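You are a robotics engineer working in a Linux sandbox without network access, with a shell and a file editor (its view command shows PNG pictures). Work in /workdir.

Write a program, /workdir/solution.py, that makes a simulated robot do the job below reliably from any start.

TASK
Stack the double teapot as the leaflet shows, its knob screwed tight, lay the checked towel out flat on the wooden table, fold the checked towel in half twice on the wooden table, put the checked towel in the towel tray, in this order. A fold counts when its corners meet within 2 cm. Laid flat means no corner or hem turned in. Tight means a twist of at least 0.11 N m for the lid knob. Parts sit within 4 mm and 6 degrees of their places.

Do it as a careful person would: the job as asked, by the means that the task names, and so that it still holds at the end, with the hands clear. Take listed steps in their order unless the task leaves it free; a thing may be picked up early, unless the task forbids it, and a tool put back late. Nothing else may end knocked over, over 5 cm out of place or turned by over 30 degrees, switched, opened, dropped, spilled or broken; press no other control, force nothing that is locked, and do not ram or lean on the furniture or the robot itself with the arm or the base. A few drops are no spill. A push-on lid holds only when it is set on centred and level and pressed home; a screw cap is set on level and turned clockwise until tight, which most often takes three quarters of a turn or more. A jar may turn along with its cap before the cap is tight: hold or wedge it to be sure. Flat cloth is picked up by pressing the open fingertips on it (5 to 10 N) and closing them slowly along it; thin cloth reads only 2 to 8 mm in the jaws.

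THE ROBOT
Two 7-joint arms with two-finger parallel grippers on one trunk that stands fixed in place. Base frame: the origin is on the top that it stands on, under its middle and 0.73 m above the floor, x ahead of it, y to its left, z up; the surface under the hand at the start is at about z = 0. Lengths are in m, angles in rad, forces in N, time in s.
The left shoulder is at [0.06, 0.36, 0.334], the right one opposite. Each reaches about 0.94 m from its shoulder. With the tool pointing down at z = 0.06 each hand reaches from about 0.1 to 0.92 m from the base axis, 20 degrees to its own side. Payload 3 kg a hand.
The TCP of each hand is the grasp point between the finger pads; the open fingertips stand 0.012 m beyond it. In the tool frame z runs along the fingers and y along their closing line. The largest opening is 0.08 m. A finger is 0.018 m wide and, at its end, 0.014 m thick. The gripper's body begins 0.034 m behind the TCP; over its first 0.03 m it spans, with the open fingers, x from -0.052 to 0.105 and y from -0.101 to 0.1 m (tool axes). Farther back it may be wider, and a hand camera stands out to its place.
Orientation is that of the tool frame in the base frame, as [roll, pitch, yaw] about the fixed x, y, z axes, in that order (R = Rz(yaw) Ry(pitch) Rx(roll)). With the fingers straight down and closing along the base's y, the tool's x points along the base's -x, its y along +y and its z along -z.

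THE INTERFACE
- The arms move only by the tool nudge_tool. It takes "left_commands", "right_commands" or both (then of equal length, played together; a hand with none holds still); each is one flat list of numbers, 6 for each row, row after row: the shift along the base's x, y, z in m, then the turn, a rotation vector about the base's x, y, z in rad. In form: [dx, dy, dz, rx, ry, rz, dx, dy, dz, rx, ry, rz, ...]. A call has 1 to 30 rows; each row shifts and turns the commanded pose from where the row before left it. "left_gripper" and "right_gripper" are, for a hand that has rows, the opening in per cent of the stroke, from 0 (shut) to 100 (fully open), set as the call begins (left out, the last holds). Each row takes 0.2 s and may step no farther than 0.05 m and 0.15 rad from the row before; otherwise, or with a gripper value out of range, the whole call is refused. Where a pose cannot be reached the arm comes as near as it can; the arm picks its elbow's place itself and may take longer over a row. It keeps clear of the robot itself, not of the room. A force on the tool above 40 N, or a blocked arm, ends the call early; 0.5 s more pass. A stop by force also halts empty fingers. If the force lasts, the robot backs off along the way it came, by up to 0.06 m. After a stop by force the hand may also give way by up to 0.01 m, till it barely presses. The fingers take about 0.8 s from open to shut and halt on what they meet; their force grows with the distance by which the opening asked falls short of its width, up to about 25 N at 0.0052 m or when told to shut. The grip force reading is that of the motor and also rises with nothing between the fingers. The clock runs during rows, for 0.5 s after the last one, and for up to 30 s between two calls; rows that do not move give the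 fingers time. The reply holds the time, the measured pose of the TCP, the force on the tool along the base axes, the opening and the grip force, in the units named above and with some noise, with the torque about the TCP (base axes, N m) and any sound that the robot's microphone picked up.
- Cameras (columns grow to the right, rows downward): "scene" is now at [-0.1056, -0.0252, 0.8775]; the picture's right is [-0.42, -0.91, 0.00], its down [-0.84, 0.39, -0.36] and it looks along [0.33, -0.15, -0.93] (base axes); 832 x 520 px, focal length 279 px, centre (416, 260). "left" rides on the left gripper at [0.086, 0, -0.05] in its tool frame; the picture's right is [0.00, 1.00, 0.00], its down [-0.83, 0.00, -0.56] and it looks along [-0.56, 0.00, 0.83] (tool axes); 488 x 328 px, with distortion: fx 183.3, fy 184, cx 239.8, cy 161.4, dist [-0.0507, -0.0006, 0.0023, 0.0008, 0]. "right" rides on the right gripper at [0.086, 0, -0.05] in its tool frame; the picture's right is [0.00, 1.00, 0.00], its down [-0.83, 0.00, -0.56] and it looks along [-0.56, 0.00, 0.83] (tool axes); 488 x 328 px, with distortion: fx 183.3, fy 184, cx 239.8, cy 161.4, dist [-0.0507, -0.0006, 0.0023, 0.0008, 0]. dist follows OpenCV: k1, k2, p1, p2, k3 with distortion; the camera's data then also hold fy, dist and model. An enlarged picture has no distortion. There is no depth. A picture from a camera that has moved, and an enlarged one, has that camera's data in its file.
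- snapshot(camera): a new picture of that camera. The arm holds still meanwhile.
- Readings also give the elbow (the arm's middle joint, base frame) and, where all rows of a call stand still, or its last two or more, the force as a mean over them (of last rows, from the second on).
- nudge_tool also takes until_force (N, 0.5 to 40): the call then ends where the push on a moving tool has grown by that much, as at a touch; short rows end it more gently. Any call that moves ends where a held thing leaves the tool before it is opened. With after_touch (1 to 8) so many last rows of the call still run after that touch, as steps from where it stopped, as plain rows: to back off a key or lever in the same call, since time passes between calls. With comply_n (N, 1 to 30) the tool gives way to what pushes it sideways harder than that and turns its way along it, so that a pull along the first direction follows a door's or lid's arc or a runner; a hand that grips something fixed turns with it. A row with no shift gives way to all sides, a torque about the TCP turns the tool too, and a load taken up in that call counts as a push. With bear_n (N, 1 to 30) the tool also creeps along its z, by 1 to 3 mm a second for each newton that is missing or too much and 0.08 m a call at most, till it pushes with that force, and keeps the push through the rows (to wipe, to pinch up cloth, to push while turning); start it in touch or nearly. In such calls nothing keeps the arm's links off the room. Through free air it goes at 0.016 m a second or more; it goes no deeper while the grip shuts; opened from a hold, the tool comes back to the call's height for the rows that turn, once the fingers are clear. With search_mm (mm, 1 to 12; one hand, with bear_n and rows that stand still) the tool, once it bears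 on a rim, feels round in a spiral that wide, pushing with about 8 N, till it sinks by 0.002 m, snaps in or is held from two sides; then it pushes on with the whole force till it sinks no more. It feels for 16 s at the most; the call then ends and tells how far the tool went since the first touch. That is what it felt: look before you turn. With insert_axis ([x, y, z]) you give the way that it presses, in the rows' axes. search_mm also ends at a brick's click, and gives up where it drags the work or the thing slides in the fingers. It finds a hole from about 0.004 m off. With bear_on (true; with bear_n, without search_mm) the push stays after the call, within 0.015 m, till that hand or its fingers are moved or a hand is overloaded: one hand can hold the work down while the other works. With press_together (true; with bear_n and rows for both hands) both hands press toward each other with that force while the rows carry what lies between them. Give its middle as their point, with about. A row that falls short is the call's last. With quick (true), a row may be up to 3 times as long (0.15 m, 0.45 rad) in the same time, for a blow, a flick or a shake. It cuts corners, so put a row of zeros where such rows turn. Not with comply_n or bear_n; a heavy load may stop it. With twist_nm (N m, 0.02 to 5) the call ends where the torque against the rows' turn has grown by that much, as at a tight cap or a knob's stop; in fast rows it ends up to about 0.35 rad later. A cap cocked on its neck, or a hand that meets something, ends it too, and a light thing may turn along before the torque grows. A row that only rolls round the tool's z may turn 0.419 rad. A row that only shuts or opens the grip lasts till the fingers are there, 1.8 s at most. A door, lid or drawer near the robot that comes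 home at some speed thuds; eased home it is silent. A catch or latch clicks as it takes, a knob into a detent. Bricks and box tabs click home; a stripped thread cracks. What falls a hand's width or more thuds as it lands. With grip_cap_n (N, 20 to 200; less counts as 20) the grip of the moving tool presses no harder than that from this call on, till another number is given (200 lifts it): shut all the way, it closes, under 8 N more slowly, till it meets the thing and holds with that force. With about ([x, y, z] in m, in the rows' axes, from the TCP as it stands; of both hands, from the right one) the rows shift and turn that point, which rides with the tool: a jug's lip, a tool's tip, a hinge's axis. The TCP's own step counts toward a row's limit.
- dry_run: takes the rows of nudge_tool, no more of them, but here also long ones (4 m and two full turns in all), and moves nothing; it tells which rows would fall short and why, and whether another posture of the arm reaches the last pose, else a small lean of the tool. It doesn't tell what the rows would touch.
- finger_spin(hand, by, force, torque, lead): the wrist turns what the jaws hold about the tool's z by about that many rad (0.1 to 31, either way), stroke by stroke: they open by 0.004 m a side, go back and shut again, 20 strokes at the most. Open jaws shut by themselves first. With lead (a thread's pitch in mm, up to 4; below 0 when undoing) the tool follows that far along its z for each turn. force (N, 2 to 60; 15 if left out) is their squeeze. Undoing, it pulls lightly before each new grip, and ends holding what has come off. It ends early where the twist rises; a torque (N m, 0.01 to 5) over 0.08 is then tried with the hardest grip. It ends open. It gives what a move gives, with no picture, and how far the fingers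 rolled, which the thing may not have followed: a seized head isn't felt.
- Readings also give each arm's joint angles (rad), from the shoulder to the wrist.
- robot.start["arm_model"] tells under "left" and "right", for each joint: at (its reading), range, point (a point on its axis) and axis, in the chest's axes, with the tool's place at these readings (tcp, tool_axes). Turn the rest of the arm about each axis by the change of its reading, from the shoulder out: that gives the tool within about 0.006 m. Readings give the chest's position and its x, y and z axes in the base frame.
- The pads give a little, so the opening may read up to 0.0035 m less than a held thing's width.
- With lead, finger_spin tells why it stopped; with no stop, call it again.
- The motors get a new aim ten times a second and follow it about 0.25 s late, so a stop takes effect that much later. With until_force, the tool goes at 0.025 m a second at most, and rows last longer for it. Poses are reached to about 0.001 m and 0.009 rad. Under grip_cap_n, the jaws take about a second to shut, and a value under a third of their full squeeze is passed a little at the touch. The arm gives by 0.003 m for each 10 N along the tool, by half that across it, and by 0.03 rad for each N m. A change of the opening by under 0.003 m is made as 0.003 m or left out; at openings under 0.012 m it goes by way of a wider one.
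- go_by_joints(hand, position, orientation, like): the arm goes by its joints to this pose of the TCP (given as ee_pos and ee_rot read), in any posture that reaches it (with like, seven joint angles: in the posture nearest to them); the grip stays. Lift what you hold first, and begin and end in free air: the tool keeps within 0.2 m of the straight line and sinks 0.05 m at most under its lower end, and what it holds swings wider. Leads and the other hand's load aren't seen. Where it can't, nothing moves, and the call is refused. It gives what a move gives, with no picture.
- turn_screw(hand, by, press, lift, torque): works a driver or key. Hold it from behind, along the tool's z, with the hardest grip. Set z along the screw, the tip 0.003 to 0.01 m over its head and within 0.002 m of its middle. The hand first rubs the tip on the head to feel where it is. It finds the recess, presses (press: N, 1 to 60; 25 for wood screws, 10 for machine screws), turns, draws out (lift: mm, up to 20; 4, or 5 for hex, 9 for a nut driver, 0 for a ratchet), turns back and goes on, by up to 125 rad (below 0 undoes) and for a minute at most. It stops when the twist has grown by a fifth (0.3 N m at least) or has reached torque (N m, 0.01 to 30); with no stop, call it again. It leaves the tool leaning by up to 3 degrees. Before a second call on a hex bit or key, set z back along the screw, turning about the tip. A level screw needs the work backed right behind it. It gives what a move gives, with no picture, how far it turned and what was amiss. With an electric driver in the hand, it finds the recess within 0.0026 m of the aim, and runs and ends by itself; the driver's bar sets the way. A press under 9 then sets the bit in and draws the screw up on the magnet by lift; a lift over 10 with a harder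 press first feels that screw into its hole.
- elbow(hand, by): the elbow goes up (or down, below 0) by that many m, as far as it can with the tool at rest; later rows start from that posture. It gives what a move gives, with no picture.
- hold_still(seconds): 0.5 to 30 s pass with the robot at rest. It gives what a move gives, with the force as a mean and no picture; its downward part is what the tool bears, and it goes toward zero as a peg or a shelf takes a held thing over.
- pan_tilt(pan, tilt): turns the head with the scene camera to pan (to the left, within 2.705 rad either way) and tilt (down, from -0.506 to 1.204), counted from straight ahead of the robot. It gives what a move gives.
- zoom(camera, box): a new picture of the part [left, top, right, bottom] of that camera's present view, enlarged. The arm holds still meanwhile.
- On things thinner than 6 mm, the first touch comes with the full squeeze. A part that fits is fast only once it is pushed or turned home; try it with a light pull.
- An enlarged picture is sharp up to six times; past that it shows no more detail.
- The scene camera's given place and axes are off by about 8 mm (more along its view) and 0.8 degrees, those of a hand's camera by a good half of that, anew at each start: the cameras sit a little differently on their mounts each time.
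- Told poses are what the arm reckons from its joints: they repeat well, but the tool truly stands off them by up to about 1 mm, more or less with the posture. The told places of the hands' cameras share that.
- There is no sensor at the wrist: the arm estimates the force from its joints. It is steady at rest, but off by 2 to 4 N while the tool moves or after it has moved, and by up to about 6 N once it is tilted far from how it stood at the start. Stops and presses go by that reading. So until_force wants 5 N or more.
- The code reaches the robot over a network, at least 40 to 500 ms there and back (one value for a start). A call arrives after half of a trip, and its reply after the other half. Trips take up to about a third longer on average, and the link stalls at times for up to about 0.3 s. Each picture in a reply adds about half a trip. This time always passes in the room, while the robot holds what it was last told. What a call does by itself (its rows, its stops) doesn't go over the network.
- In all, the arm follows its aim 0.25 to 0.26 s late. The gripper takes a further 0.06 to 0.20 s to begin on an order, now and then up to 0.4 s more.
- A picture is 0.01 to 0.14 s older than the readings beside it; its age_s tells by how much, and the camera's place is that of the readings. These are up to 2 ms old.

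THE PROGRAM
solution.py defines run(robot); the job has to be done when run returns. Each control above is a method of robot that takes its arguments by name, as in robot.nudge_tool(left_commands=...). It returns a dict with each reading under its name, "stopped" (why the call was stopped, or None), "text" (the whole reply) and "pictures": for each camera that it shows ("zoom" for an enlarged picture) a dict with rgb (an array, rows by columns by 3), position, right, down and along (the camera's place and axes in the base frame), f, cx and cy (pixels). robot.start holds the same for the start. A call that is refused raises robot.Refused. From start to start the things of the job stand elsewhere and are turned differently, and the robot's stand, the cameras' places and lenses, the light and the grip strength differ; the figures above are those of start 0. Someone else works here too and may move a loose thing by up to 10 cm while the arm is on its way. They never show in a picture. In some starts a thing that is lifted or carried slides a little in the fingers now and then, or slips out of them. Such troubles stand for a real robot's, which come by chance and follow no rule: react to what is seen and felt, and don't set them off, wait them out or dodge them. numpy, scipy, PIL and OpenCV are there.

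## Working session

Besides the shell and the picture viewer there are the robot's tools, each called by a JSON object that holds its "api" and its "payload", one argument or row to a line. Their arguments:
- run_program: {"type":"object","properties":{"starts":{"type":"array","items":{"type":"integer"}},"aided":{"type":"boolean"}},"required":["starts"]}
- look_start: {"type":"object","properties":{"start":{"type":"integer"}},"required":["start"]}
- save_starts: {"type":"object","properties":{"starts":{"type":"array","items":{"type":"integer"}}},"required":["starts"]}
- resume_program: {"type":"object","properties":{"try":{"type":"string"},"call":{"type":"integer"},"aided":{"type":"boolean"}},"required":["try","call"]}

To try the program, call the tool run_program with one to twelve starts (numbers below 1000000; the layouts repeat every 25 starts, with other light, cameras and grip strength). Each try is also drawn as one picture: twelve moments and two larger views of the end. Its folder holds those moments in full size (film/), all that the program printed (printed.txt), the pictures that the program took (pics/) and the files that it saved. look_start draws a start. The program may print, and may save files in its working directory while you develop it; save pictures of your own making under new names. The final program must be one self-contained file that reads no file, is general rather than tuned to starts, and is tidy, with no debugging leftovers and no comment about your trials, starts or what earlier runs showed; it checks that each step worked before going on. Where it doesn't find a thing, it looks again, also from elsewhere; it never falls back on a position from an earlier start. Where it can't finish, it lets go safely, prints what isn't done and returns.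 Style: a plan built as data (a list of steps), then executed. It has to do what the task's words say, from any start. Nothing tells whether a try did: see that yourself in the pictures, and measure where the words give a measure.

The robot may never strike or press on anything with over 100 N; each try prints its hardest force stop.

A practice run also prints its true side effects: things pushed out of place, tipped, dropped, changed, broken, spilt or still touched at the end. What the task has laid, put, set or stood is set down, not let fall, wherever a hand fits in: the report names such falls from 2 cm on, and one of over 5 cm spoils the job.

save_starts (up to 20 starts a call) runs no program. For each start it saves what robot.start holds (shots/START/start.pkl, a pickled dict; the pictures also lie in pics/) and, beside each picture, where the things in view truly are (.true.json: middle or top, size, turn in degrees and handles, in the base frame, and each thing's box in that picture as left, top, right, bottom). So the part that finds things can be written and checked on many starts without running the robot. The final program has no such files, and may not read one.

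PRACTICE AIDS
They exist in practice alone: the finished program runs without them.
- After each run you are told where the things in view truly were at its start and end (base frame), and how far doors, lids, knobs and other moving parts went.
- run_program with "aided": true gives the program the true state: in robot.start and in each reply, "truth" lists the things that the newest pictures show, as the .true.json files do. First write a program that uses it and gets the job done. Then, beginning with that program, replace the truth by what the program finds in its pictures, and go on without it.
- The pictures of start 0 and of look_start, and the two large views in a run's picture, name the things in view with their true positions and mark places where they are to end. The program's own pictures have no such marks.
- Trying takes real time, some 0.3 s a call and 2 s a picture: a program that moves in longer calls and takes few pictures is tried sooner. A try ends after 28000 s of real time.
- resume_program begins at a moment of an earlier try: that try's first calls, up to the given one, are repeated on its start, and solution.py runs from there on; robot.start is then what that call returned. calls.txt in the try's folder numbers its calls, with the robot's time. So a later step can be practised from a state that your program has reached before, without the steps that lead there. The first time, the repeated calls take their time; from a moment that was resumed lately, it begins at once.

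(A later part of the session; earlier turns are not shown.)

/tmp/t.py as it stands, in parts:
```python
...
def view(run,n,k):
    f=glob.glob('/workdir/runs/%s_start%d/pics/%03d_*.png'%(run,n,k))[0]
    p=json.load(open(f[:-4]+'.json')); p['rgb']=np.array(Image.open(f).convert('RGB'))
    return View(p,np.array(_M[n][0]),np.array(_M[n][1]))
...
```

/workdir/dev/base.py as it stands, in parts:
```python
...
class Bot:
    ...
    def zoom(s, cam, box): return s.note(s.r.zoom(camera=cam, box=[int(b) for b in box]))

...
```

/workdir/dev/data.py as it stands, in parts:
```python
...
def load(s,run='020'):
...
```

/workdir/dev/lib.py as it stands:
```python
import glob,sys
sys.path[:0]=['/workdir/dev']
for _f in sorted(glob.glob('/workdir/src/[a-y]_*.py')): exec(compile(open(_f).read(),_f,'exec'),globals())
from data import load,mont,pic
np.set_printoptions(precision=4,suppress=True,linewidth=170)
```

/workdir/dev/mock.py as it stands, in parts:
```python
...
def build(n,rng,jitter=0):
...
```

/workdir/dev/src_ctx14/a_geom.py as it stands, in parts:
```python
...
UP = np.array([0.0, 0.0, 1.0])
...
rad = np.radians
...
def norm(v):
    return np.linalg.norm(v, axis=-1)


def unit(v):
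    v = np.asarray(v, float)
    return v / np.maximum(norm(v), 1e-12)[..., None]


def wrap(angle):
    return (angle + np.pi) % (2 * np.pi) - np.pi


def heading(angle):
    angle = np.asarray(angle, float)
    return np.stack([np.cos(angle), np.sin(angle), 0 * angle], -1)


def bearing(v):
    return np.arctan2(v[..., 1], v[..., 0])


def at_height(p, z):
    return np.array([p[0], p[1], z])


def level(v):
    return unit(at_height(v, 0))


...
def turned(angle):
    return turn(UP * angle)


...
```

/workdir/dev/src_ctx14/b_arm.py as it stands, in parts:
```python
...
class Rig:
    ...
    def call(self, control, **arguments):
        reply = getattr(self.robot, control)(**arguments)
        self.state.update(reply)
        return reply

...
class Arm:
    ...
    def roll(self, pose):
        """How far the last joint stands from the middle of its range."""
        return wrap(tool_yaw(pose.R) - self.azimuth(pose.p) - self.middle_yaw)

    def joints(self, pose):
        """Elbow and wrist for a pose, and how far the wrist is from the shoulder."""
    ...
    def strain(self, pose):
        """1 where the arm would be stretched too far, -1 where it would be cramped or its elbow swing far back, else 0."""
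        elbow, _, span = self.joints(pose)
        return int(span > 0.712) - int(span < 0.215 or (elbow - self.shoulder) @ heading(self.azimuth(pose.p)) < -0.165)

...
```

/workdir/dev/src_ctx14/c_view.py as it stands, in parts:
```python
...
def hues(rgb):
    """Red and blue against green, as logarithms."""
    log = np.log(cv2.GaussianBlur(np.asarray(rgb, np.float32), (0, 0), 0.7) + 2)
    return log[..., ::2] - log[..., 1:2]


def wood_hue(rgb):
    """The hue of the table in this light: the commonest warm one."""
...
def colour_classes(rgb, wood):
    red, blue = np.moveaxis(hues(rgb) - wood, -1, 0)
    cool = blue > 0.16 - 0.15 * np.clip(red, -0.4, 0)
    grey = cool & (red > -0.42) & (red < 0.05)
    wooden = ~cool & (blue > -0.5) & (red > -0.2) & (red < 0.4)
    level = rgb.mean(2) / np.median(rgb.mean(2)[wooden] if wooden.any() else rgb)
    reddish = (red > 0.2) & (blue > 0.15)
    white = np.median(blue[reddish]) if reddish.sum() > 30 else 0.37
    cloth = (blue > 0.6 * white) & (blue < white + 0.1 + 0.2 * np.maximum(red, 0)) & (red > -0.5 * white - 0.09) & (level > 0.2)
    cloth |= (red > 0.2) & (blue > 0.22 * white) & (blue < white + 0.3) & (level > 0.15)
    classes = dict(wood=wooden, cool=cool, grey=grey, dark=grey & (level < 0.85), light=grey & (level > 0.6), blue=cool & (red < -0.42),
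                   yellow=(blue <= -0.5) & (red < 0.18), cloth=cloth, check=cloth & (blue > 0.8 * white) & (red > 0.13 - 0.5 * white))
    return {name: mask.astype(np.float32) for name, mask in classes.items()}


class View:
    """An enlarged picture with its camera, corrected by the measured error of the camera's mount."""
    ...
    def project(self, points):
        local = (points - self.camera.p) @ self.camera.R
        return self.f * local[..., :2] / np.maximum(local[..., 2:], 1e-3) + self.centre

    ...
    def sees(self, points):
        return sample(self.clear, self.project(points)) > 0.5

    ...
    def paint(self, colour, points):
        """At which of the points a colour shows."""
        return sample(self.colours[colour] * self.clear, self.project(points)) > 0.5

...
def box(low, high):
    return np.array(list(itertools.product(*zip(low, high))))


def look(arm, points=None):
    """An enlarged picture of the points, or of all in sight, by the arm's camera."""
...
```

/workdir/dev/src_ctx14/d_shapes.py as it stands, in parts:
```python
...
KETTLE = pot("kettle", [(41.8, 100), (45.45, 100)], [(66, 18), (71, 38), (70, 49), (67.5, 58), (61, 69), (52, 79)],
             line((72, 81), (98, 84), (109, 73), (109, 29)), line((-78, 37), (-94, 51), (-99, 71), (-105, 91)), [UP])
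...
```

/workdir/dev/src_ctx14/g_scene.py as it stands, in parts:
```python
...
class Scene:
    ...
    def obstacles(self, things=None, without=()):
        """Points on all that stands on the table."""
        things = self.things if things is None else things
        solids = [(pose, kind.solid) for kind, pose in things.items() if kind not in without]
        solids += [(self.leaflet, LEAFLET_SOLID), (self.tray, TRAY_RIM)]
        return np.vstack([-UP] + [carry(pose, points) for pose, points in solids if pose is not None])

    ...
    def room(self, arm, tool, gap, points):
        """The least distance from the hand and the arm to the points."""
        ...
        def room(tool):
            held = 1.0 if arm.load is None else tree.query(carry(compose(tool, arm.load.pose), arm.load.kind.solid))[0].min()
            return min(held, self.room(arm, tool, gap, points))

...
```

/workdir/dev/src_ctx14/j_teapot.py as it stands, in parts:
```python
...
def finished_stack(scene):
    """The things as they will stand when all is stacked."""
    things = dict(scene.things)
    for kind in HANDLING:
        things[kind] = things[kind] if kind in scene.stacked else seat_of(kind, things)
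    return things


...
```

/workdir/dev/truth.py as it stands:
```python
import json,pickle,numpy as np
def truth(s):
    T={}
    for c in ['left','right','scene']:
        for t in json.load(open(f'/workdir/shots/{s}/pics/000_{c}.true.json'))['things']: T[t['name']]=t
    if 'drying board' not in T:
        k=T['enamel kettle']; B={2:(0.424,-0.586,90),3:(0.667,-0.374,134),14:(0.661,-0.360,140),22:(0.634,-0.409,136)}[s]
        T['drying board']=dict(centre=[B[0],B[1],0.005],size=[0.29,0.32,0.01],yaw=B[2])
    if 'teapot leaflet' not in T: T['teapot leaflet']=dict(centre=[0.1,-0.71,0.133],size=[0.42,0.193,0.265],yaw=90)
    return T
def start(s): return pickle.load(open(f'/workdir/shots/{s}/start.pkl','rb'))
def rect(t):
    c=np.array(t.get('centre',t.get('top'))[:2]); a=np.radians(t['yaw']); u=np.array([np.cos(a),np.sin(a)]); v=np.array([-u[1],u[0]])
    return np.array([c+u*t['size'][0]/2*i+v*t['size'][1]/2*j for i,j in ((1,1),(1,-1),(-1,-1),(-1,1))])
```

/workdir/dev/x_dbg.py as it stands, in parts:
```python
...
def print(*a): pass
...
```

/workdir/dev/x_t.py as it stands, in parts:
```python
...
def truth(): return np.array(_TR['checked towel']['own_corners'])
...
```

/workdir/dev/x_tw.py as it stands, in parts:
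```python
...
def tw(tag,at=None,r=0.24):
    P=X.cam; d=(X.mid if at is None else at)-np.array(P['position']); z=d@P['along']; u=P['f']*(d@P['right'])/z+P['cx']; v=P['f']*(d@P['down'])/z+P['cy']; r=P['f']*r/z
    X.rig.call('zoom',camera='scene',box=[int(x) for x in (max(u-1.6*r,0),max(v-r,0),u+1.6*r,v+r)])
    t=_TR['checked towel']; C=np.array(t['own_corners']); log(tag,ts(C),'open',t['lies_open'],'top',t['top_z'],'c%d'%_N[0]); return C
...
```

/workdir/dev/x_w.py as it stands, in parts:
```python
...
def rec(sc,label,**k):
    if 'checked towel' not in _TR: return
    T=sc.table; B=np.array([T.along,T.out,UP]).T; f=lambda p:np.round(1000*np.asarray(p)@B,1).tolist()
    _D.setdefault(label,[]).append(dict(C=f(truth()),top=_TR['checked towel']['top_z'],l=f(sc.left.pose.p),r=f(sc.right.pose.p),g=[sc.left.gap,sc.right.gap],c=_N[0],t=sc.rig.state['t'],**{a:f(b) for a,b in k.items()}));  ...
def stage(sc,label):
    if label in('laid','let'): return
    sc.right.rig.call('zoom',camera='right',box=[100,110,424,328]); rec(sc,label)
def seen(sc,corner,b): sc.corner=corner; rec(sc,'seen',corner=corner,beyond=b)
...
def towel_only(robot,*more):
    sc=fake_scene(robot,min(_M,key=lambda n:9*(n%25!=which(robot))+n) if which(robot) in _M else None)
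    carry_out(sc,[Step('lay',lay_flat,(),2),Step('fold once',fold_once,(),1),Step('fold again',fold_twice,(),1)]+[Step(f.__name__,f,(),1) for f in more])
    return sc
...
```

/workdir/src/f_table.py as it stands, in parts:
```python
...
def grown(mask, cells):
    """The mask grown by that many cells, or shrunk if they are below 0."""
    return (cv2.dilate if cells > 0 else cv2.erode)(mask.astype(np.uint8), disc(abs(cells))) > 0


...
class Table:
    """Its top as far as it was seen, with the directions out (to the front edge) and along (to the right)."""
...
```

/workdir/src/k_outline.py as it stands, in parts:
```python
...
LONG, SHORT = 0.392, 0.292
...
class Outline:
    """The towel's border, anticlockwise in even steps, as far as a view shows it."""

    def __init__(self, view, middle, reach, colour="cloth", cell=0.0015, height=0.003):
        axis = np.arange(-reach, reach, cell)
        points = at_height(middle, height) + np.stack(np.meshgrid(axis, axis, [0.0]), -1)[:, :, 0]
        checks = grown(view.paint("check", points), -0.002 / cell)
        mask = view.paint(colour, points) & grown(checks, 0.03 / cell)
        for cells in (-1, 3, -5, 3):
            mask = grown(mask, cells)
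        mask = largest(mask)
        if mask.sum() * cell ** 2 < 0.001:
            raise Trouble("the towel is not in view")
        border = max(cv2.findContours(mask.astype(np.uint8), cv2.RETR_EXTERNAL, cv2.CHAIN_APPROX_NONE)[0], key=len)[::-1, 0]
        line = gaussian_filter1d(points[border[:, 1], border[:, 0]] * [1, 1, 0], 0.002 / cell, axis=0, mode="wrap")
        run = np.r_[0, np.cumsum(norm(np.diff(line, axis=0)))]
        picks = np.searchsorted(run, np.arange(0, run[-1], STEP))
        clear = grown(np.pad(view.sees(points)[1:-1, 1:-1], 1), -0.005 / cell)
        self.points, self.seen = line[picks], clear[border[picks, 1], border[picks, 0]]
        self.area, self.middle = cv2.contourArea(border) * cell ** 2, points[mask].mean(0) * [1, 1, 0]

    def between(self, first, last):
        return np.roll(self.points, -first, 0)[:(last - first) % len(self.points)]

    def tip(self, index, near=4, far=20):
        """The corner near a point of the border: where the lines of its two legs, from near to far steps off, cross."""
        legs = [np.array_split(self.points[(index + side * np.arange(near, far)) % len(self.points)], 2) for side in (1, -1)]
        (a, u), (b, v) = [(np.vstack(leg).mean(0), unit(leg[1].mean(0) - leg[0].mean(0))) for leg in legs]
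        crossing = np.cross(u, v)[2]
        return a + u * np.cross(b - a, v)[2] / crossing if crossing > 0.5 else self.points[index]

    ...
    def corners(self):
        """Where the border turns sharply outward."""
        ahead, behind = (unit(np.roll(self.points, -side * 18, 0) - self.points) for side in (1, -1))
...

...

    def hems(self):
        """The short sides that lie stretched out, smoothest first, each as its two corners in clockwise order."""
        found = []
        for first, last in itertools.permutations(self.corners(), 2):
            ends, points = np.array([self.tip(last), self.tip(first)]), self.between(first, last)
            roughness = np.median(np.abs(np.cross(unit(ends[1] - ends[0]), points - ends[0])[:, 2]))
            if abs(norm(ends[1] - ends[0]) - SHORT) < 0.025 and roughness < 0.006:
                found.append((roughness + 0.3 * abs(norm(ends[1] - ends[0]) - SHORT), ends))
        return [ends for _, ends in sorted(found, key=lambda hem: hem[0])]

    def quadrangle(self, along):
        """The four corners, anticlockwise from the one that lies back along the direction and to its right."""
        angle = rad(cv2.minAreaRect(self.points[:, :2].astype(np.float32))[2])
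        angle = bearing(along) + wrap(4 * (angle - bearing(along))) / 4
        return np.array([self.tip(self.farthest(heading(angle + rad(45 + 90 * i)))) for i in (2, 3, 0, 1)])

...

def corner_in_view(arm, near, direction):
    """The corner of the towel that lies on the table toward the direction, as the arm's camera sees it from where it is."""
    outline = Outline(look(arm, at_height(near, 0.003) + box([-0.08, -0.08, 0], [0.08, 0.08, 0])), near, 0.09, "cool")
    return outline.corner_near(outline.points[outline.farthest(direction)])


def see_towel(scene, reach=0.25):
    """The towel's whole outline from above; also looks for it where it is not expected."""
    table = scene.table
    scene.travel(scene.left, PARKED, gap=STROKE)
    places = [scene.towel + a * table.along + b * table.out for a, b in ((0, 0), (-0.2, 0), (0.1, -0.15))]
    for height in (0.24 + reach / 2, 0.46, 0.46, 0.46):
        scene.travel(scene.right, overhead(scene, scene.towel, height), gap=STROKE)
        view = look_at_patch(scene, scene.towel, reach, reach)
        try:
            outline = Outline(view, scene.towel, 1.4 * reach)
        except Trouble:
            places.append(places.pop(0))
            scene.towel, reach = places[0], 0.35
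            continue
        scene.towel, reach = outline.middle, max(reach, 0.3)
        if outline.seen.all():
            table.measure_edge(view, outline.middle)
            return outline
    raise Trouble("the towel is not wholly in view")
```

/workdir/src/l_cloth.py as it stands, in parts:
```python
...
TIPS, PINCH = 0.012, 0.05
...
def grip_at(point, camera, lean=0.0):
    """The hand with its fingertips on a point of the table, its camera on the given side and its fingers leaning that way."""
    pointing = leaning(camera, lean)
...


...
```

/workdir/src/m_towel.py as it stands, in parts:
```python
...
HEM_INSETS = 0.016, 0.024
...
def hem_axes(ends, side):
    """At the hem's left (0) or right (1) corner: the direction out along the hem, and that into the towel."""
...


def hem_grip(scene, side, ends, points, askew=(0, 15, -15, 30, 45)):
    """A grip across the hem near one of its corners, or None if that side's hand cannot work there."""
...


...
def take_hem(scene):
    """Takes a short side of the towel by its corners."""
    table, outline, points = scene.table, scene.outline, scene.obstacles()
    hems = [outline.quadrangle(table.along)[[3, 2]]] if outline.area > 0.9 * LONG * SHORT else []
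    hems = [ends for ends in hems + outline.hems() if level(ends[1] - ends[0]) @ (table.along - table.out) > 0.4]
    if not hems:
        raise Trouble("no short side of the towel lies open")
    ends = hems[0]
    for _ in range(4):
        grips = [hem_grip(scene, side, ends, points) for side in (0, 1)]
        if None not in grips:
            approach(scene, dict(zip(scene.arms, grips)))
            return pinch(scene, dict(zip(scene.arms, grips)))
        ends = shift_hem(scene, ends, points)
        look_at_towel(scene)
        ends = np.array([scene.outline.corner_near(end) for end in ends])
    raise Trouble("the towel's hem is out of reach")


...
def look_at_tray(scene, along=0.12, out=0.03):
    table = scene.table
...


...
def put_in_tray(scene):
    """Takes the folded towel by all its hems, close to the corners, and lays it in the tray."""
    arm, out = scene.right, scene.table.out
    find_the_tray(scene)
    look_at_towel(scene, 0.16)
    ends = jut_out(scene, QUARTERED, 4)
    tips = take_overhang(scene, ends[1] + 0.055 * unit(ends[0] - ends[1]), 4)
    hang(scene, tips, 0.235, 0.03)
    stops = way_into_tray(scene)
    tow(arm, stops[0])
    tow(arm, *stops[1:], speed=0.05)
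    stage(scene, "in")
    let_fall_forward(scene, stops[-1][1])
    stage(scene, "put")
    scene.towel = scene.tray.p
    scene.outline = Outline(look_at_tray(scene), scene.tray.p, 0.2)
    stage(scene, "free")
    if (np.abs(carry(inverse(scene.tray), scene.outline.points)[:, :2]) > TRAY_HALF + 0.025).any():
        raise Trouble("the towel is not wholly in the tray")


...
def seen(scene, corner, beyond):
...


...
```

```bash
cd /workdir; cat > dev/t_hem.py <<'E'
from mock import *
import json,glob
M={int(f.split('start')[1].split('/')[0]):json.load(open(f)) for f in sorted(glob.glob('/workdir/runs/*/mount.json'))}
n=22; b,sc=build(n,np.random.default_rng(0)); sc.things=finished_stack(sc); T=sc.table; T.edge+=0.0075
C=np.array(truth(n)['checked towel']['own_corners'])*[1,1,0]; pts=sc.obstacles()
f=lambda p:np.round(1000*np.asarray(p)@np.array([T.along,T.out]).T).astype(int).tolist()
print(f(C),f(sc.things[KETTLE].p),f(sc.right.shoulder))
for base in sorted(glob.glob('/workdir/runs/119_start22/pics/*zoom.png')):
    P=json.load(open(base[:-3]+'json')); P['rgb']=cv2.imread(base)[...,::-1].copy(); v=View(P,np.array(M[n][0]),np.array(M[n][1])); o=Outline(v,C.mean(0),0.35)
    print(o.seen.all(),o.area,[f(h) for h in o.hems()])
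    for ends in o.hems()+[C[[0,3]]]:
        for side in (0,1):
            outward,inward=hem_axes(ends,side)
            for angle in (0,15,-15,30,45):
              for lean in (0,8)[:side+1]:
                g=grip_at(ends[side]+0.015*inward-HEM_INSETS[side]*outward,turned(rad(angle)*(1-2*side))@outward,rad(lean)); arm=sc.arms[side]
                if side: print(side,angle,lean,arm.strain(g),int(np.degrees(arm.roll(g))),'%.3f'%arm.joints(g)[2],'%.3f'%sc.room(arm,g,PINCH,pts),end=' | ')
            print(hem_grip(sc,side,ends,pts) is not None)
E
cd dev; python t_hem.py
```

```text
[[507, 252], [234, 216], [403, 93], [555, -32]] [676, 130] [297, -212]
False 0.06734475 [[[508, 251], [553, -30]], [[235, 215], [508, 251]]]
True
1 0 0 0 13 0.251 0.035 | 1 0 8 0 13 0.265 0.031 | 1 15 0 0 -1 0.251 0.034 | 1 15 8 0 -1 0.269 0.028 | 1 -15 0 0 28 0.251 0.023 | 1 -15 8 0 28 0.260 0.021 | 1 30 0 0 -16 0.251 0.042 | 1 30 8 0 -16 0.273 0.039 | 1 45 0 0 -31 0.251 0.031 | 1 45 8 0 -31 0.275 0.033 | True
True
1 0 0 0 75 0.411 0.038 | 1 0 8 0 75 0.400 0.040 | 1 15 0 0 60 0.411 0.034 | 1 15 8 0 60 0.406 0.040 | 1 -15 0 0 90 0.411 0.038 | 1 -15 8 0 90 0.395 0.040 | 1 30 0 0 45 0.411 0.032 | 1 30 8 0 45 0.413 0.040 | 1 45 0 0 30 0.411 0.031 | 1 45 8 0 30 0.419 0.039 | True
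True
1 0 0 0 14 0.252 0.034 | 1 0 8 0 14 0.265 0.031 | 1 15 0 0 0 0.252 0.033 | 1 15 8 0 0 0.270 0.026 | 1 -15 0 0 29 0.252 0.020 | 1 -15 8 0 29 0.260 0.021 | 1 30 0 0 -15 0.252 0.041 | 1 30 8 0 -15 0.273 0.038 | 1 45 0 0 -30 0.252 0.029 | 1 45 8 0 -30 0.275 0.031 | True
True 0.067543875 [[[509, 250], [553, -33]], [[237, 213], [509, 250]]]
True
1 0 0 0 13 0.250 0.035 | 1 0 8 0 13 0.264 0.033 | 1 15 0 0 -1 0.250 0.035 | 1 15 8 0 -1 0.268 0.028 | 1 -15 0 0 28 0.250 0.022 | 1 -15 8 0 28 0.259 0.023 | 1 30 0 0 -16 0.250 0.039 | 1 30 8 0 -16 0.272 0.040 | 1 45 0 0 -31 0.250 0.030 | 1 45 8 0 -31 0.274 0.031 | True
True
1 0 0 0 75 0.411 0.038 | 1 0 8 0 75 0.399 0.040 | 1 15 0 0 60 0.411 0.032 | 1 15 8 0 60 0.405 0.039 | 1 -15 0 0 90 0.411 0.038 | 1 -15 8 0 90 0.394 0.040 | 1 30 0 0 45 0.411 0.030 | 1 30 8 0 45 0.412 0.039 | 1 45 0 0 30 0.411 0.029 | 1 45 8 0 30 0.419 0.038 | True
True
1 0 0 0 14 0.252 0.034 | 1 0 8 0 14 0.265 0.031 | 1 15 0 0 0 0.252 0.033 | 1 15 8 0 0 0.270 0.026 | 1 -15 0 0 29 0.252 0.020 | 1 -15 8 0 29 0.260 0.021 | 1 30 0 0 -15 0.252 0.041 | 1 30 8 0 -15 0.273 0.038 | 1 45 0 0 -30 0.252 0.029 | 1 45 8 0 -30 0.275 0.031 | True
True 0.06778575 [[[509, 250], [553, -32]], [[237, 214], [509, 250]]]
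True
1 0 0 0 13 0.250 0.035 | 1 0 8 0 13 0.264 0.033 | 1 15 0 0 -1 0.250 0.035 | 1 15 8 0 -1 0.269 0.028 | 1 -15 0 0 28 0.250 0.022 | 1 -15 8 0 28 0.259 0.022 | 1 30 0 0 -16 0.250 0.039 | 1 30 8 0 -16 0.272 0.040 | 1 45 0 0 -31 0.250 0.030 | 1 45 8 0 -31 0.274 0.032 | True
True
1 0 0 0 75 0.411 0.038 | 1 0 8 0 75 0.399 0.040 | 1 15 0 0 60 0.411 0.032 | 1 15 8 0 60 0.405 0.039 | 1 -15 0 0 90 0.411 0.038 | 1 -15 8 0 90 0.394 0.040 | 1 30 0 0 45 0.411 0.031 | 1 30 8 0 45 0.412 0.039 | 1 45 0 0 30 0.411 0.029 | 1 45 8 0 30 0.419 0.038 | True
True
1 0 0 0 14 0.252 0.034 | 1 0 8 0 14 0.265 0.031 | 1 15 0 0 0 0.252 0.033 | 1 15 8 0 0 0.270 0.026 | 1 -15 0 0 29 0.252 0.020 | 1 -15 8 0 29 0.260 0.021 | 1 30 0 0 -15 0.252 0.041 | 1 30 8 0 -15 0.273 0.038 | 1 45 0 0 -30 0.252 0.029 | 1 45 8 0 -30 0.275 0.031 | True
```

```bash
cd /workdir; cat > dev/t_hems.py <<'E'
from lib import *
from truth import truth
import json,glob,os,pickle
M={int(f.split('start')[1].split('/')[0]):json.load(open(f)) for f in sorted(glob.glob('/workdir/runs/*/mount.json'))}
if not os.path.exists('/workdir/dev/first.pkl'):
  L=[]
  for d in sorted(glob.glob('/workdir/runs/*_start*')):
    r=int(d.split('/')[-1][:3]); st=int(d.split('start')[1])
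    if r not in (91,95,103,112,119,126,42,44,48,59): continue
    C=np.array(truth(st%25)['checked towel']['own_corners'])*[1,1,0]; n=0
    for f in sorted(glob.glob(d+'/pics/*zoom.png')):
        P=json.load(open(f[:-3]+'json')); p=np.array(P['position']); al=np.array(P['along'])
        if not(0.36<p[2]<0.56 and al[2]<-0.85): continue
        mid=p-al*p[2]/al[2]
        if norm(mid-C.mean(0))>0.2: continue
        P['rgb']=cv2.imread(f)[...,::-1].copy(); m,w=(np.array(M[st][0]),np.array(M[st][1])) if st in M else (np.zeros(6),wood_hue(P['rgb']))
        v=View(P,m,w)
        if not v.sees(C).all(): continue
        L.append((r,st,f,m,w)); break
  pickle.dump(L,open('/workdir/dev/first.pkl','wb'))
L=pickle.load(open('/workdir/dev/first.pkl','rb')); done=set()
for r,st,f,m,w in L[::-1]:
    if st in done: continue
    done.add(st); T=truth(st%25); C=np.array(T['checked towel']['own_corners'])*[1,1,0]; a=rad(T['wooden table']['yaw']-90); out,along=heading(a),heading(a-np.pi/2)
    P=json.load(open(f[:-3]+'json')); P['rgb']=cv2.imread(f)[...,::-1].copy(); v=View(P,m,w)
    try: o=Outline(v,C.mean(0),0.35)
    except Trouble: print(r,st,'none'); continue
    res=[]
    for first,last in itertools.permutations(o.corners(),2):
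        ends,points=np.array([o.tip(last),o.tip(first)]),o.between(first,last); dev=np.abs(np.cross(unit(ends[1]-ends[0]),points-ends[0])[:,2]); ln=norm(ends[1]-ends[0])
        if abs(ln-SHORT)<0.03 and np.median(dev)<0.008: res.append('%s l%.0f m%.1f p%.1f a%.0f'%('T' if norm(ends-C[[0,3]]).max()<0.02 else 'f',1000*ln,1000*np.median(dev),1000*np.percentile(dev,85),np.degrees(wrap(bearing(ends[1]-ends[0])-a+np.pi))))
    print(r,st,'%.3f'%o.area,int(len(o.points)*2),res)
E
cd dev; time python t_hems.py
```

```text
119 9 0.063 1474 ['T l285 m0.9 p1.8 a9']
119 6 0.068 1054 ['T l282 m0.9 p2.1 a1', 'f l276 m2.2 p6.4 a90']
119 5 0.068 1078 ['T l285 m1.1 p1.9 a7', 'f l275 m3.3 p9.7 a95']
119 3 0.067 1066 ['T l283 m1.5 p3.0 a7', 'f l275 m3.8 p9.6 a97']
119 23 0.066 1044 ['T l280 m1.5 p2.7 a-2', 'f l270 m5.0 p11.7 a87']
119 22 0.067 1050 ['T l285 m2.0 p2.9 a9', 'f l275 m2.5 p5.4 a98']
119 2 0.068 1076 ['f l277 m4.5 p10.8 a83', 'T l281 m1.8 p3.2 a-6']
119 18 0.067 1062 ['T l283 m3.4 p5.2 a-2', 'f l276 m2.6 p6.1 a85']
119 17 0.068 1064 ['T l282 m0.9 p2.0 a3', 'f l275 m4.1 p10.5 a91']
119 15 0.067 1052 ['T l280 m0.9 p2.0 a-5', 'f l277 m3.1 p7.2 a83']
119 1 0.068 1060 ['T l282 m0.9 p1.9 a9', 'f l274 m3.8 p9.1 a98']
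119 0 0.067 1060 ['T l283 m1.0 p2.2 a12', 'f l268 m3.8 p8.8 a101']
112 119 0.067 1056 ['f l273 m3.3 p8.9 a87', 'T l280 m1.1 p2.2 a-1']
112 116 0.067 1068 ['f l272 m3.8 p10.2 a90', 'T l283 m1.0 p2.4 a1']
112 112 0.068 1060 ['T l282 m0.8 p1.6 a3', 'f l274 m3.6 p8.5 a92']
112 109 0.067 1060 ['T l282 m0.7 p1.4 a10', 'f l274 m3.7 p9.2 a99']
112 105 0.070 1086 ['f l284 m3.6 p10.1 a96', 'T l288 m0.9 p2.0 a7']
112 104 0.068 1074 ['T l285 m2.0 p3.1 a6', 'f l278 m4.4 p11.5 a94']
112 101 0.067 1056 ['T l282 m1.1 p2.1 a9', 'f l275 m2.8 p7.6 a98']
112 100 0.068 1066 ['T l287 m1.2 p2.6 a12']
103 8 0.067 1074 ['f l270 m4.8 p11.5 a100', 'T l281 m1.0 p2.7 a11']
103 7 0.068 1148 ['T l284 m1.7 p10.5 a5', 'f l274 m2.8 p8.2 a93']
103 13 0.068 1064 ['f l276 m3.8 p9.5 a98', 'T l285 m1.7 p2.9 a9']
103 12 0.067 1058 ['f l274 m2.9 p8.1 a92', 'T l283 m1.7 p2.9 a3']
95 4 0.067 1068 ['f l276 m3.8 p10.8 a94', 'T l285 m2.2 p3.9 a7']
95 11 0.067 1058 ['f l269 m4.7 p10.6 a93', 'T l282 m1.1 p2.1 a5']
95 10 0.066 1052 ['f l272 m3.2 p7.2 a104', 'T l284 m1.3 p2.1 a15']
91 69 0.068 1068 ['f l274 m3.6 p9.2 a87', 'T l284 m0.9 p2.1 a-1']
91 58 0.069 1080 ['T l282 m2.4 p4.1 a9', 'f l284 m5.5 p13.7 a99']
91 57 0.068 1074 ['f l284 m2.5 p8.3 a92', 'T l279 m2.9 p4.9 a3']
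91 50 0.067 1050 ['T l282 m0.7 p1.2 a13', 'f l263 m3.1 p7.1 a101']
48 19 0.068 1088 ['T l284 m1.6 p2.5 a-1', 'f l281 m5.3 p11.3 a88']
42 14 0.066 1052 ['f l272 m3.1 p7.8 a88', 'T l279 m2.2 p3.3 a-0']
real	0m8.387s
user	0m8.214s
sys	0m0.353s
```

```bash
cd /workdir; python - <<'E'
p='src/k_outline.py'; s=open(p).read()
old=s[s.index("    def hems("):s.index("    def quadrangle(")]
new='''    def hems(self):
        """The short sides that lie stretched out, each as its two corners in clockwise order."""
        for first, last in itertools.permutations(self.corners(), 2):
            ends, points = np.array([self.tip(last), self.tip(first)]), self.between(first, last)
            roughness = np.median(np.abs(np.cross(unit(ends[1] - ends[0]), points - ends[0])[:, 2]))
            if abs(norm(ends[1] - ends[0]) - SHORT) < 0.025 and roughness < 0.006:
                yield ends

'''
s=s.replace(old,new); open(p,'w').write(s)
p='src/m_towel.py'; s=open(p).read()
s=s.replace("    hems = [ends for ends in hems + outline.hems() if level(ends[1] - ends[0]) @ (table.along - table.out) > 0.4]\n",
"    hems += sorted(outline.hems(), key=lambda ends: (ends[1] - ends[0]) @ table.out)\n    hems = [ends for ends in hems if level(ends[1] - ends[0]) @ (table.along - table.out) > 0.4]\n")
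open(p,'w').write(s)
E
grep -n "see" runs/112_start100/log.txt | head; ls runs/112_start100/pics/*zoom.png | tail -8 | xargs -n1 basename | tr '\n' ' '; sed -n 22,34p src/c_view.py
cat > dev/t_col.py <<'E'
from t_corner import *
M={int(f.split('start')[1].split('/')[0]):json.load(open(f)) for f in sorted(glob.glob('/workdir/runs/*/mount.json'))}
ims=[]
for a in sys.argv[1:]:
    run,st,c=a.split(':'); st=int(st); f=sorted(glob.glob('/workdir/runs/%s_start%d/pics/*zoom.png'%(run,st)))[int(c)]
    P=json.load(open(f[:-3]+'json')); P['rgb']=cv2.imread(f)[...,::-1].copy(); m,w=(np.array(M[st][0]),np.array(M[st][1])) if st in M else (np.zeros(6),wood_hue(P['rgb'])); v=View(P,m,w)
    al=np.array(P['along']); mid=np.array(P['position'])-al*P['position'][2]/al[2]; o=Outline(v,mid,0.35); im=P['rgb'].copy()
    for p in v.project(o.points+UP*0.003): cv2.circle(im,tuple(int(x+.5) for x in p),0,(0,255,0),-1)
    ims.append(np.vstack([im,(np.dstack([v.colours['check'],v.colours['wood'],v.colours['cloth']])*255).astype(np.uint8)]))
cv2.imwrite('/workdir/pics/m0.png',np.hstack(ims)[...,::-1])
E
cd dev; python t_col.py 119:9:0 112:100:-1
```

```text
5:298   see 0.1116 [292 413 290 386] mis 40 c203 open 1.0 top 0.008 z [1 1]
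7:300   see 0.1127 [291 416 293 391] mis 37 c206 open 1.0 top 0.008 z [1 1]
9:350   see 0.1137 [291 413 295 400] mis 36 c230 open 1.0 top 0.007 z [1 1]
11:352   see 0.1124 [287 391 290 390] mis 28 c233 open 1.0 top 0.007 z [1 1]
13:399   see 0.1122 [291 405 296 361] mis 31 c257 open 1.0 top 0.007 z [1 1]
15:401   see 0.1135 [292 412 295 369] mis 32 c260 open 1.0 top 0.007 z [1 1]
17:452   see 0.1104 [293 402 262 389] mis 50 c284 open 1.0 top 0.007 z [1 1]
19:454   see 0.1126 [293 409 295 353] mis 30 c287 open 1.0 top 0.007 z [1 1]
21:505   see 0.1100 [288 391 238 388] mis 41 c311 open 1.0 top 0.007 z [1 1]
317_zoom.png 320_zoom.png 327_zoom.png 330_zoom.png 333_zoom.png 346_zoom.png 349_zoom.png 356_zoom.png 
def disc(radius):
    return cv2.getStructuringElement(cv2.MORPH_ELLIPSE, (2 * int(radius) + 1,) * 2)


def hues(rgb):
    """Red and blue against green, as logarithms."""
    log = np.log(cv2.GaussianBlur(np.asarray(rgb, np.float32), (0, 0), 0.7) + 2)
    return log[..., ::2] - log[..., 1:2]


def wood_hue(rgb):
    """The hue of the table in this light: the commonest warm one."""
```

View /workdir/pics/m0.png

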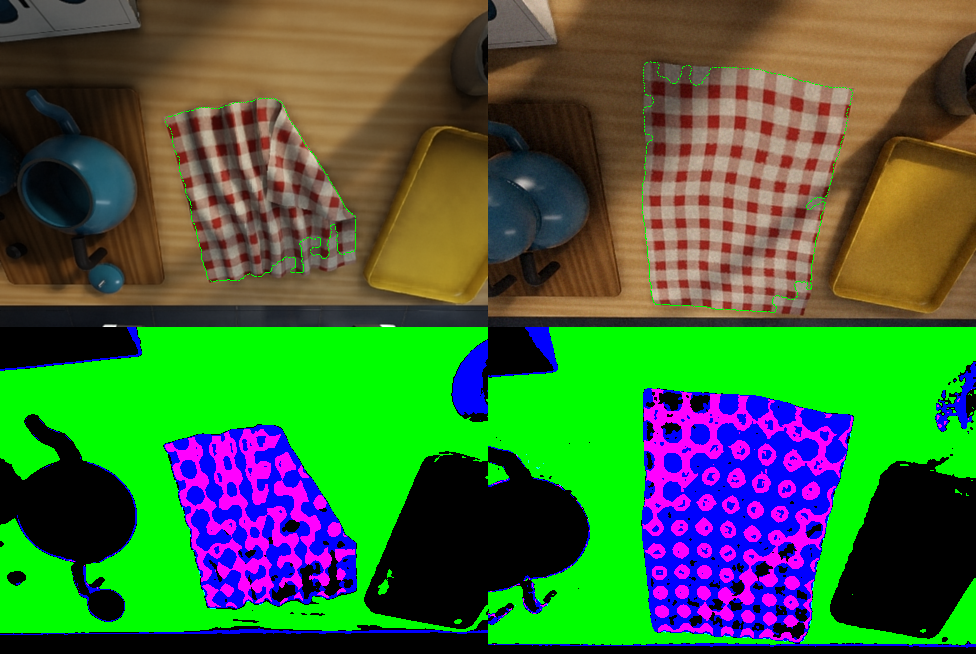

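```bash
cd /workdir; cat > dev/t_col2.py <<'E'
from lib import *
from truth import truth
import json,glob,os,pickle
L=pickle.load(open('/workdir/dev/first.pkl','rb')); done=set()
for r,st,f,m,w in L[::-1]:
    if st in done: continue
    done.add(st); T=truth(st%25); C=np.array(T['checked towel']['own_corners'])*[1,1,0]; a=rad(T['wooden table']['yaw']-90); out,along=heading(a),heading(a-np.pi/2); edge=np.array(T['wooden table']['top'])@out+0.402
    P=json.load(open(f[:-3]+'json')); rgb=P['rgb']=cv2.imread(f)[...,::-1].copy(); v=View(P,m,w)
    red,blue=np.moveaxis(hues(rgb)-w,-1,0); wooden=v.colours['wood']>0; level=rgb.mean(2)/np.median(rgb.mean(2)[wooden]); reddish=(red>0.2)&(blue>0.15); white=np.median(blue[reddish])
    o=Outline(v,C.mean(0),0.35); tw=np.zeros(red.shape,np.uint8); cv2.fillConvexPoly(tw,cv2.convexHull(v.project(o.points).astype(np.int32)),1); tw=cv2.erode(tw,np.ones((15,15)))>0
    fl=np.zeros(red.shape,np.uint8); q=np.array([(C.mean(0)@along+x)*along+(edge+y)*out for x,y in((-.2,.01),(.2,.01),(.2,.06),(-.2,.06))]); cv2.fillConvexPoly(fl,v.project(q).astype(np.int32),1); fl=(fl>0)&(v.clear>0)
    lost=tw&(v.colours['cloth']==0)&~wooden; p=lambda x,m,q:np.round(np.percentile(x[m],q),2).tolist() if m.sum()>20 else '-'
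    print(st,'lost %.3f'%(lost.sum()/tw.sum()),'b',p(blue-white,lost,[50,95]),'l',p(level,lost,[10,50]),'| floor b',p(blue-white,fl,[2,50]),'r',p(red,fl,[50]),'l',p(level,fl,[50,98]))
E
cd dev; python t_col2.py
```

```text
9 lost 0.062 b [0.11, 0.13] l [0.98, 1.25] | floor b [0.25, 0.3] r [-0.4] l [0.53, 0.7]
6 lost 0.000 b - l - | floor b [0.15, 0.21] r [-0.33] l [0.57, 0.74]
5 lost 0.000 b - l - | floor b [0.16, 0.23] r [-0.32] l [0.52, 0.68]
3 lost 0.000 b - l - | floor b [0.21, 0.27] r [-0.29] l [0.39, 0.76]
23 lost 0.000 b - l - | floor b [-0.05, 0.21] r [-0.23] l [0.38, 0.64]
22 lost 0.000 b - l - | floor b [0.17, 0.23] r [-0.34] l [0.47, 0.65]
2 lost 0.000 b - l - | floor b [0.18, 0.25] r [-0.28] l [0.45, 0.55]
18 lost 0.000 b - l - | floor b [-0.12, 0.27] r [-0.27] l [0.72, 1.11]
17 lost 0.000 b - l - | floor b [0.18, 0.25] r [-0.36] l [0.75, 0.98]
15 lost 0.000 b - l - | floor b [-0.1, 0.2] r [-0.3] l [0.71, 1.21]
1 lost 0.000 b - l - | floor b [0.19, 0.24] r [-0.35] l [0.78, 1.16]
0 lost 0.000 b - l - | floor b [0.18, 0.24] r [-0.26] l [0.39, 0.45]
119 lost 0.000 b - l - | floor b [0.06, 0.24] r [-0.27] l [0.39, 0.52]
116 lost 0.000 b - l - | floor b [0.16, 0.23] r [-0.26] l [0.43, 0.53]
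112 lost 0.000 b - l - | floor b [0.16, 0.22] r [-0.35] l [0.73, 1.02]
109 lost 0.000 b - l - | floor b [0.16, 0.23] r [-0.23] l [0.4, 0.66]
105 lost 0.000 b - l - | floor b [0.17, 0.22] r [-0.31] l [0.62, 0.74]
104 lost 0.000 b - l - | floor b [0.18, 0.24] r [-0.32] l [0.57, 0.7]
101 lost 0.000 b - l - | floor b [0.18, 0.25] r [-0.31] l [0.53, 0.65]
100 lost 0.001 b [0.12, 0.13] l [1.12, 1.72] | floor b [0.2, 0.29] r [-0.31] l [0.52, 0.67]
8 lost 0.000 b - l - | floor b [0.14, 0.22] r [-0.25] l [0.39, 0.48]
7 lost 0.001 b [-0.14, -0.12] l [0.51, 0.79] | floor b [0.17, 0.22] r [-0.28] l [0.44, 0.86]
13 lost 0.000 b - l - | floor b [0.17, 0.23] r [-0.36] l [0.67, 0.81]
12 lost 0.000 b - l - | floor b [0.16, 0.24] r [-0.25] l [0.39, 0.45]
4 lost 0.000 b - l - | floor b [-0.12, 0.23] r [-0.26] l [0.48, 0.89]
11 lost 0.000 b - l - | floor b [0.03, 0.27] r [-0.37] l [0.82, 1.24]
10 lost 0.000 b - l - | floor b [-0.08, 0.22] r [-0.22] l [0.39, 0.63]
69 lost 0.000 b - l - | floor b [0.18, 0.27] r [-0.25] l [0.38, 0.55]
58 lost 0.000 b - l - | floor b [0.16, 0.24] r [-0.31] l [0.44, 0.65]
57 lost 0.000 b - l - | floor b [0.2, 0.27] r [-0.29] l [0.54, 0.66]
50 lost 0.000 b - l - | floor b [0.15, 0.21] r [-0.27] l [0.38, 0.45]
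19 lost 0.002 b [0.05, 0.06] l [1.9, 2.02] | floor b [0.19, 0.25] r [-0.4] l [0.68, 0.94]
14 lost 0.000 b - l - | floor b [0.16, 0.24] r [-0.31] l [0.73, 0.93]
```

```bash
cd /workdir; python - <<'E'
p='src/c_view.py'; s=open(p).read()
s=s.replace('''    cloth = (blue > 0.6 * white) & (blue < white + 0.1 + 0.2 * np.maximum(red, 0)) & (red > -0.5 * white - 0.09) & (level > 0.2)
''','''    pale = (blue > 0.6 * white) & (red > -0.5 * white - 0.15) & (level > 0.2)
    cloth = pale & (blue < white + 0.1 + 0.2 * np.maximum(red, 0)) & (red > -0.5 * white - 0.09)
''')
s=s.replace("cloth=cloth, check=cloth & (blue > 0.8 * white) & (red > 0.13 - 0.5 * white))","pale=pale, cloth=cloth,\n                   check=cloth & (blue > 0.8 * white) & (red > 0.13 - 0.5 * white))")
open(p,'w').write(s)
p='src/k_outline.py'; s=open(p).read()
s=s.replace('def __init__(self, view, middle, reach, colour="cloth", cell=0.0015, height=0.003):','def __init__(self, table, view, middle, reach, cell=0.0015):')
s=s.replace("at_height(middle, height) + np.stack","at_height(middle, 0.003) + np.stack")
s=s.replace('''        mask = view.paint(colour, points) & grown(checks, 0.03 / cell)
''','''        cloth = view.paint("cloth", points) | view.paint("pale", points) & (points @ table.out < table.edge - 0.008)
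        mask = cloth & grown(checks, 0.03 / cell)
''')
s=s.replace('''def corner_in_view(arm, near, direction):
    """The corner of the towel that lies on the table toward the direction, as the arm's camera sees it from where it is."""
    outline = Outline(look(arm, at_height(near, 0.003) + box([-0.08, -0.08, 0], [0.08, 0.08, 0])), near, 0.09, "cool")''','''def corner_in_view(scene, near, direction):
    """The corner of the towel that lies on the table toward the direction, as the right hand's camera sees it from where it is."""
    outline = Outline(scene.table, look(scene.right, at_height(near, 0.003) + box([-0.08, -0.08, 0], [0.08, 0.08, 0])), near, 0.09)''')
s=s.replace("outline = Outline(view, scene.towel, 1.4 * reach)","outline = Outline(table, view, scene.towel, 1.4 * reach)")
open(p,'w').write(s)
p='src/m_towel.py'; s=open(p).read()
s=s.replace("corner_in_view(arm,","corner_in_view(scene,").replace("Outline(look_at_tray(scene),","Outline(scene.table, look_at_tray(scene),")
open(p,'w').write(s)
E
grep -n '"cool"\|cool' src/*.py | cut -c1-140
cat >> dev/lib.py <<'E'
def table_of(st):
    from truth import truth
    w=truth(st%25)['wooden table']; f=rad(w['yaw']-90); tb=Table.__new__(Table); tb.facing=f; tb.out,tb.along=heading(f),heading(f-np.pi/2); tb.edge=np.array(w['top'])@tb.out+0.402; return tb
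E
sed -i 's/Outline(v,/Outline(table_of(st),v,/' dev/rq dev/ol dev/t_col.py dev/t_hems.py dev/t_still.py
(cd dev; python t_hems.py | awk '{printf "%s:%s/%s ",$2,$3,$4}'; python t_col.py 119:9:0 112:100:-1 112:100:-4)
python - <<'E'
p='/workdir/dev/x_w.py'; s=open(p).read()
s=s.replace("""    if label in('laid','let'): return
    sc.right.rig.call('zoom',camera='right',box=[100,110,424,328]); rec(sc,label)""","""    if label not in('held 2','hung','held 4','in','free'): return
    if label!='free': sc.right.rig.call('zoom',camera='right',box=[0,0,488,328])
    rec(sc,label)""")
open(p,'w').write(s)
E
cat > dev/x_e.py <<'E'
def run(robot): towel_only(robot,put_in_tray)
E
./mx dev/x_w.py
```

```text
src/c_view.py:44:    cool = blue > 0.16 - 0.15 * np.clip(red, -0.4, 0)
src/c_view.py:45:    grey = cool & (red > -0.42) & (red < 0.05)
src/c_view.py:46:    wooden = ~cool & (blue > -0.5) & (red > -0.2) & (red < 0.4)
src/c_view.py:53:    classes = dict(wood=wooden, cool=cool, grey=grey, dark=grey & (level < 0.85), light=grey & (level > 0.6), blue=cool & (
src/d_shapes.py:48:    return Kind(name, edges, [("blue", circles(*body[3:], every=4)), ("cool", circles((0.6 * rim[0][0], rim[0][1]), every
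src/f_table.py:33:        rim = GRID[self.bare & grown(~self.bare & painted(views, "cool") & ~grown(self.top, -5), 2)]
9:0.068/1078 6:0.068/1054 5:0.068/1078 3:0.067/1066 23:0.066/1044 22:0.067/1050 2:0.068/1076 18:0.067/1062 17:0.068/1064 15:0.067/1052 1:0.068/1060 0:0.067/1060 119:0.067/1056 116:0.067/1068 112:0.068/1060 109:0.067/1060 105:0.070/1086 104:0.068/1074 101:0.067/1056 100:0.068/1066 8:0.067/1074 7:0.068/1148 13:0.068/1064 12:0.067/1058 4:0.067/1068 11:0.067/1058 10:0.066/1052 69:0.068/1068 58:0.069/1080 57:0.068/1074 50:0.067/1050 19:0.068/1066 14:0.066/1052 
```

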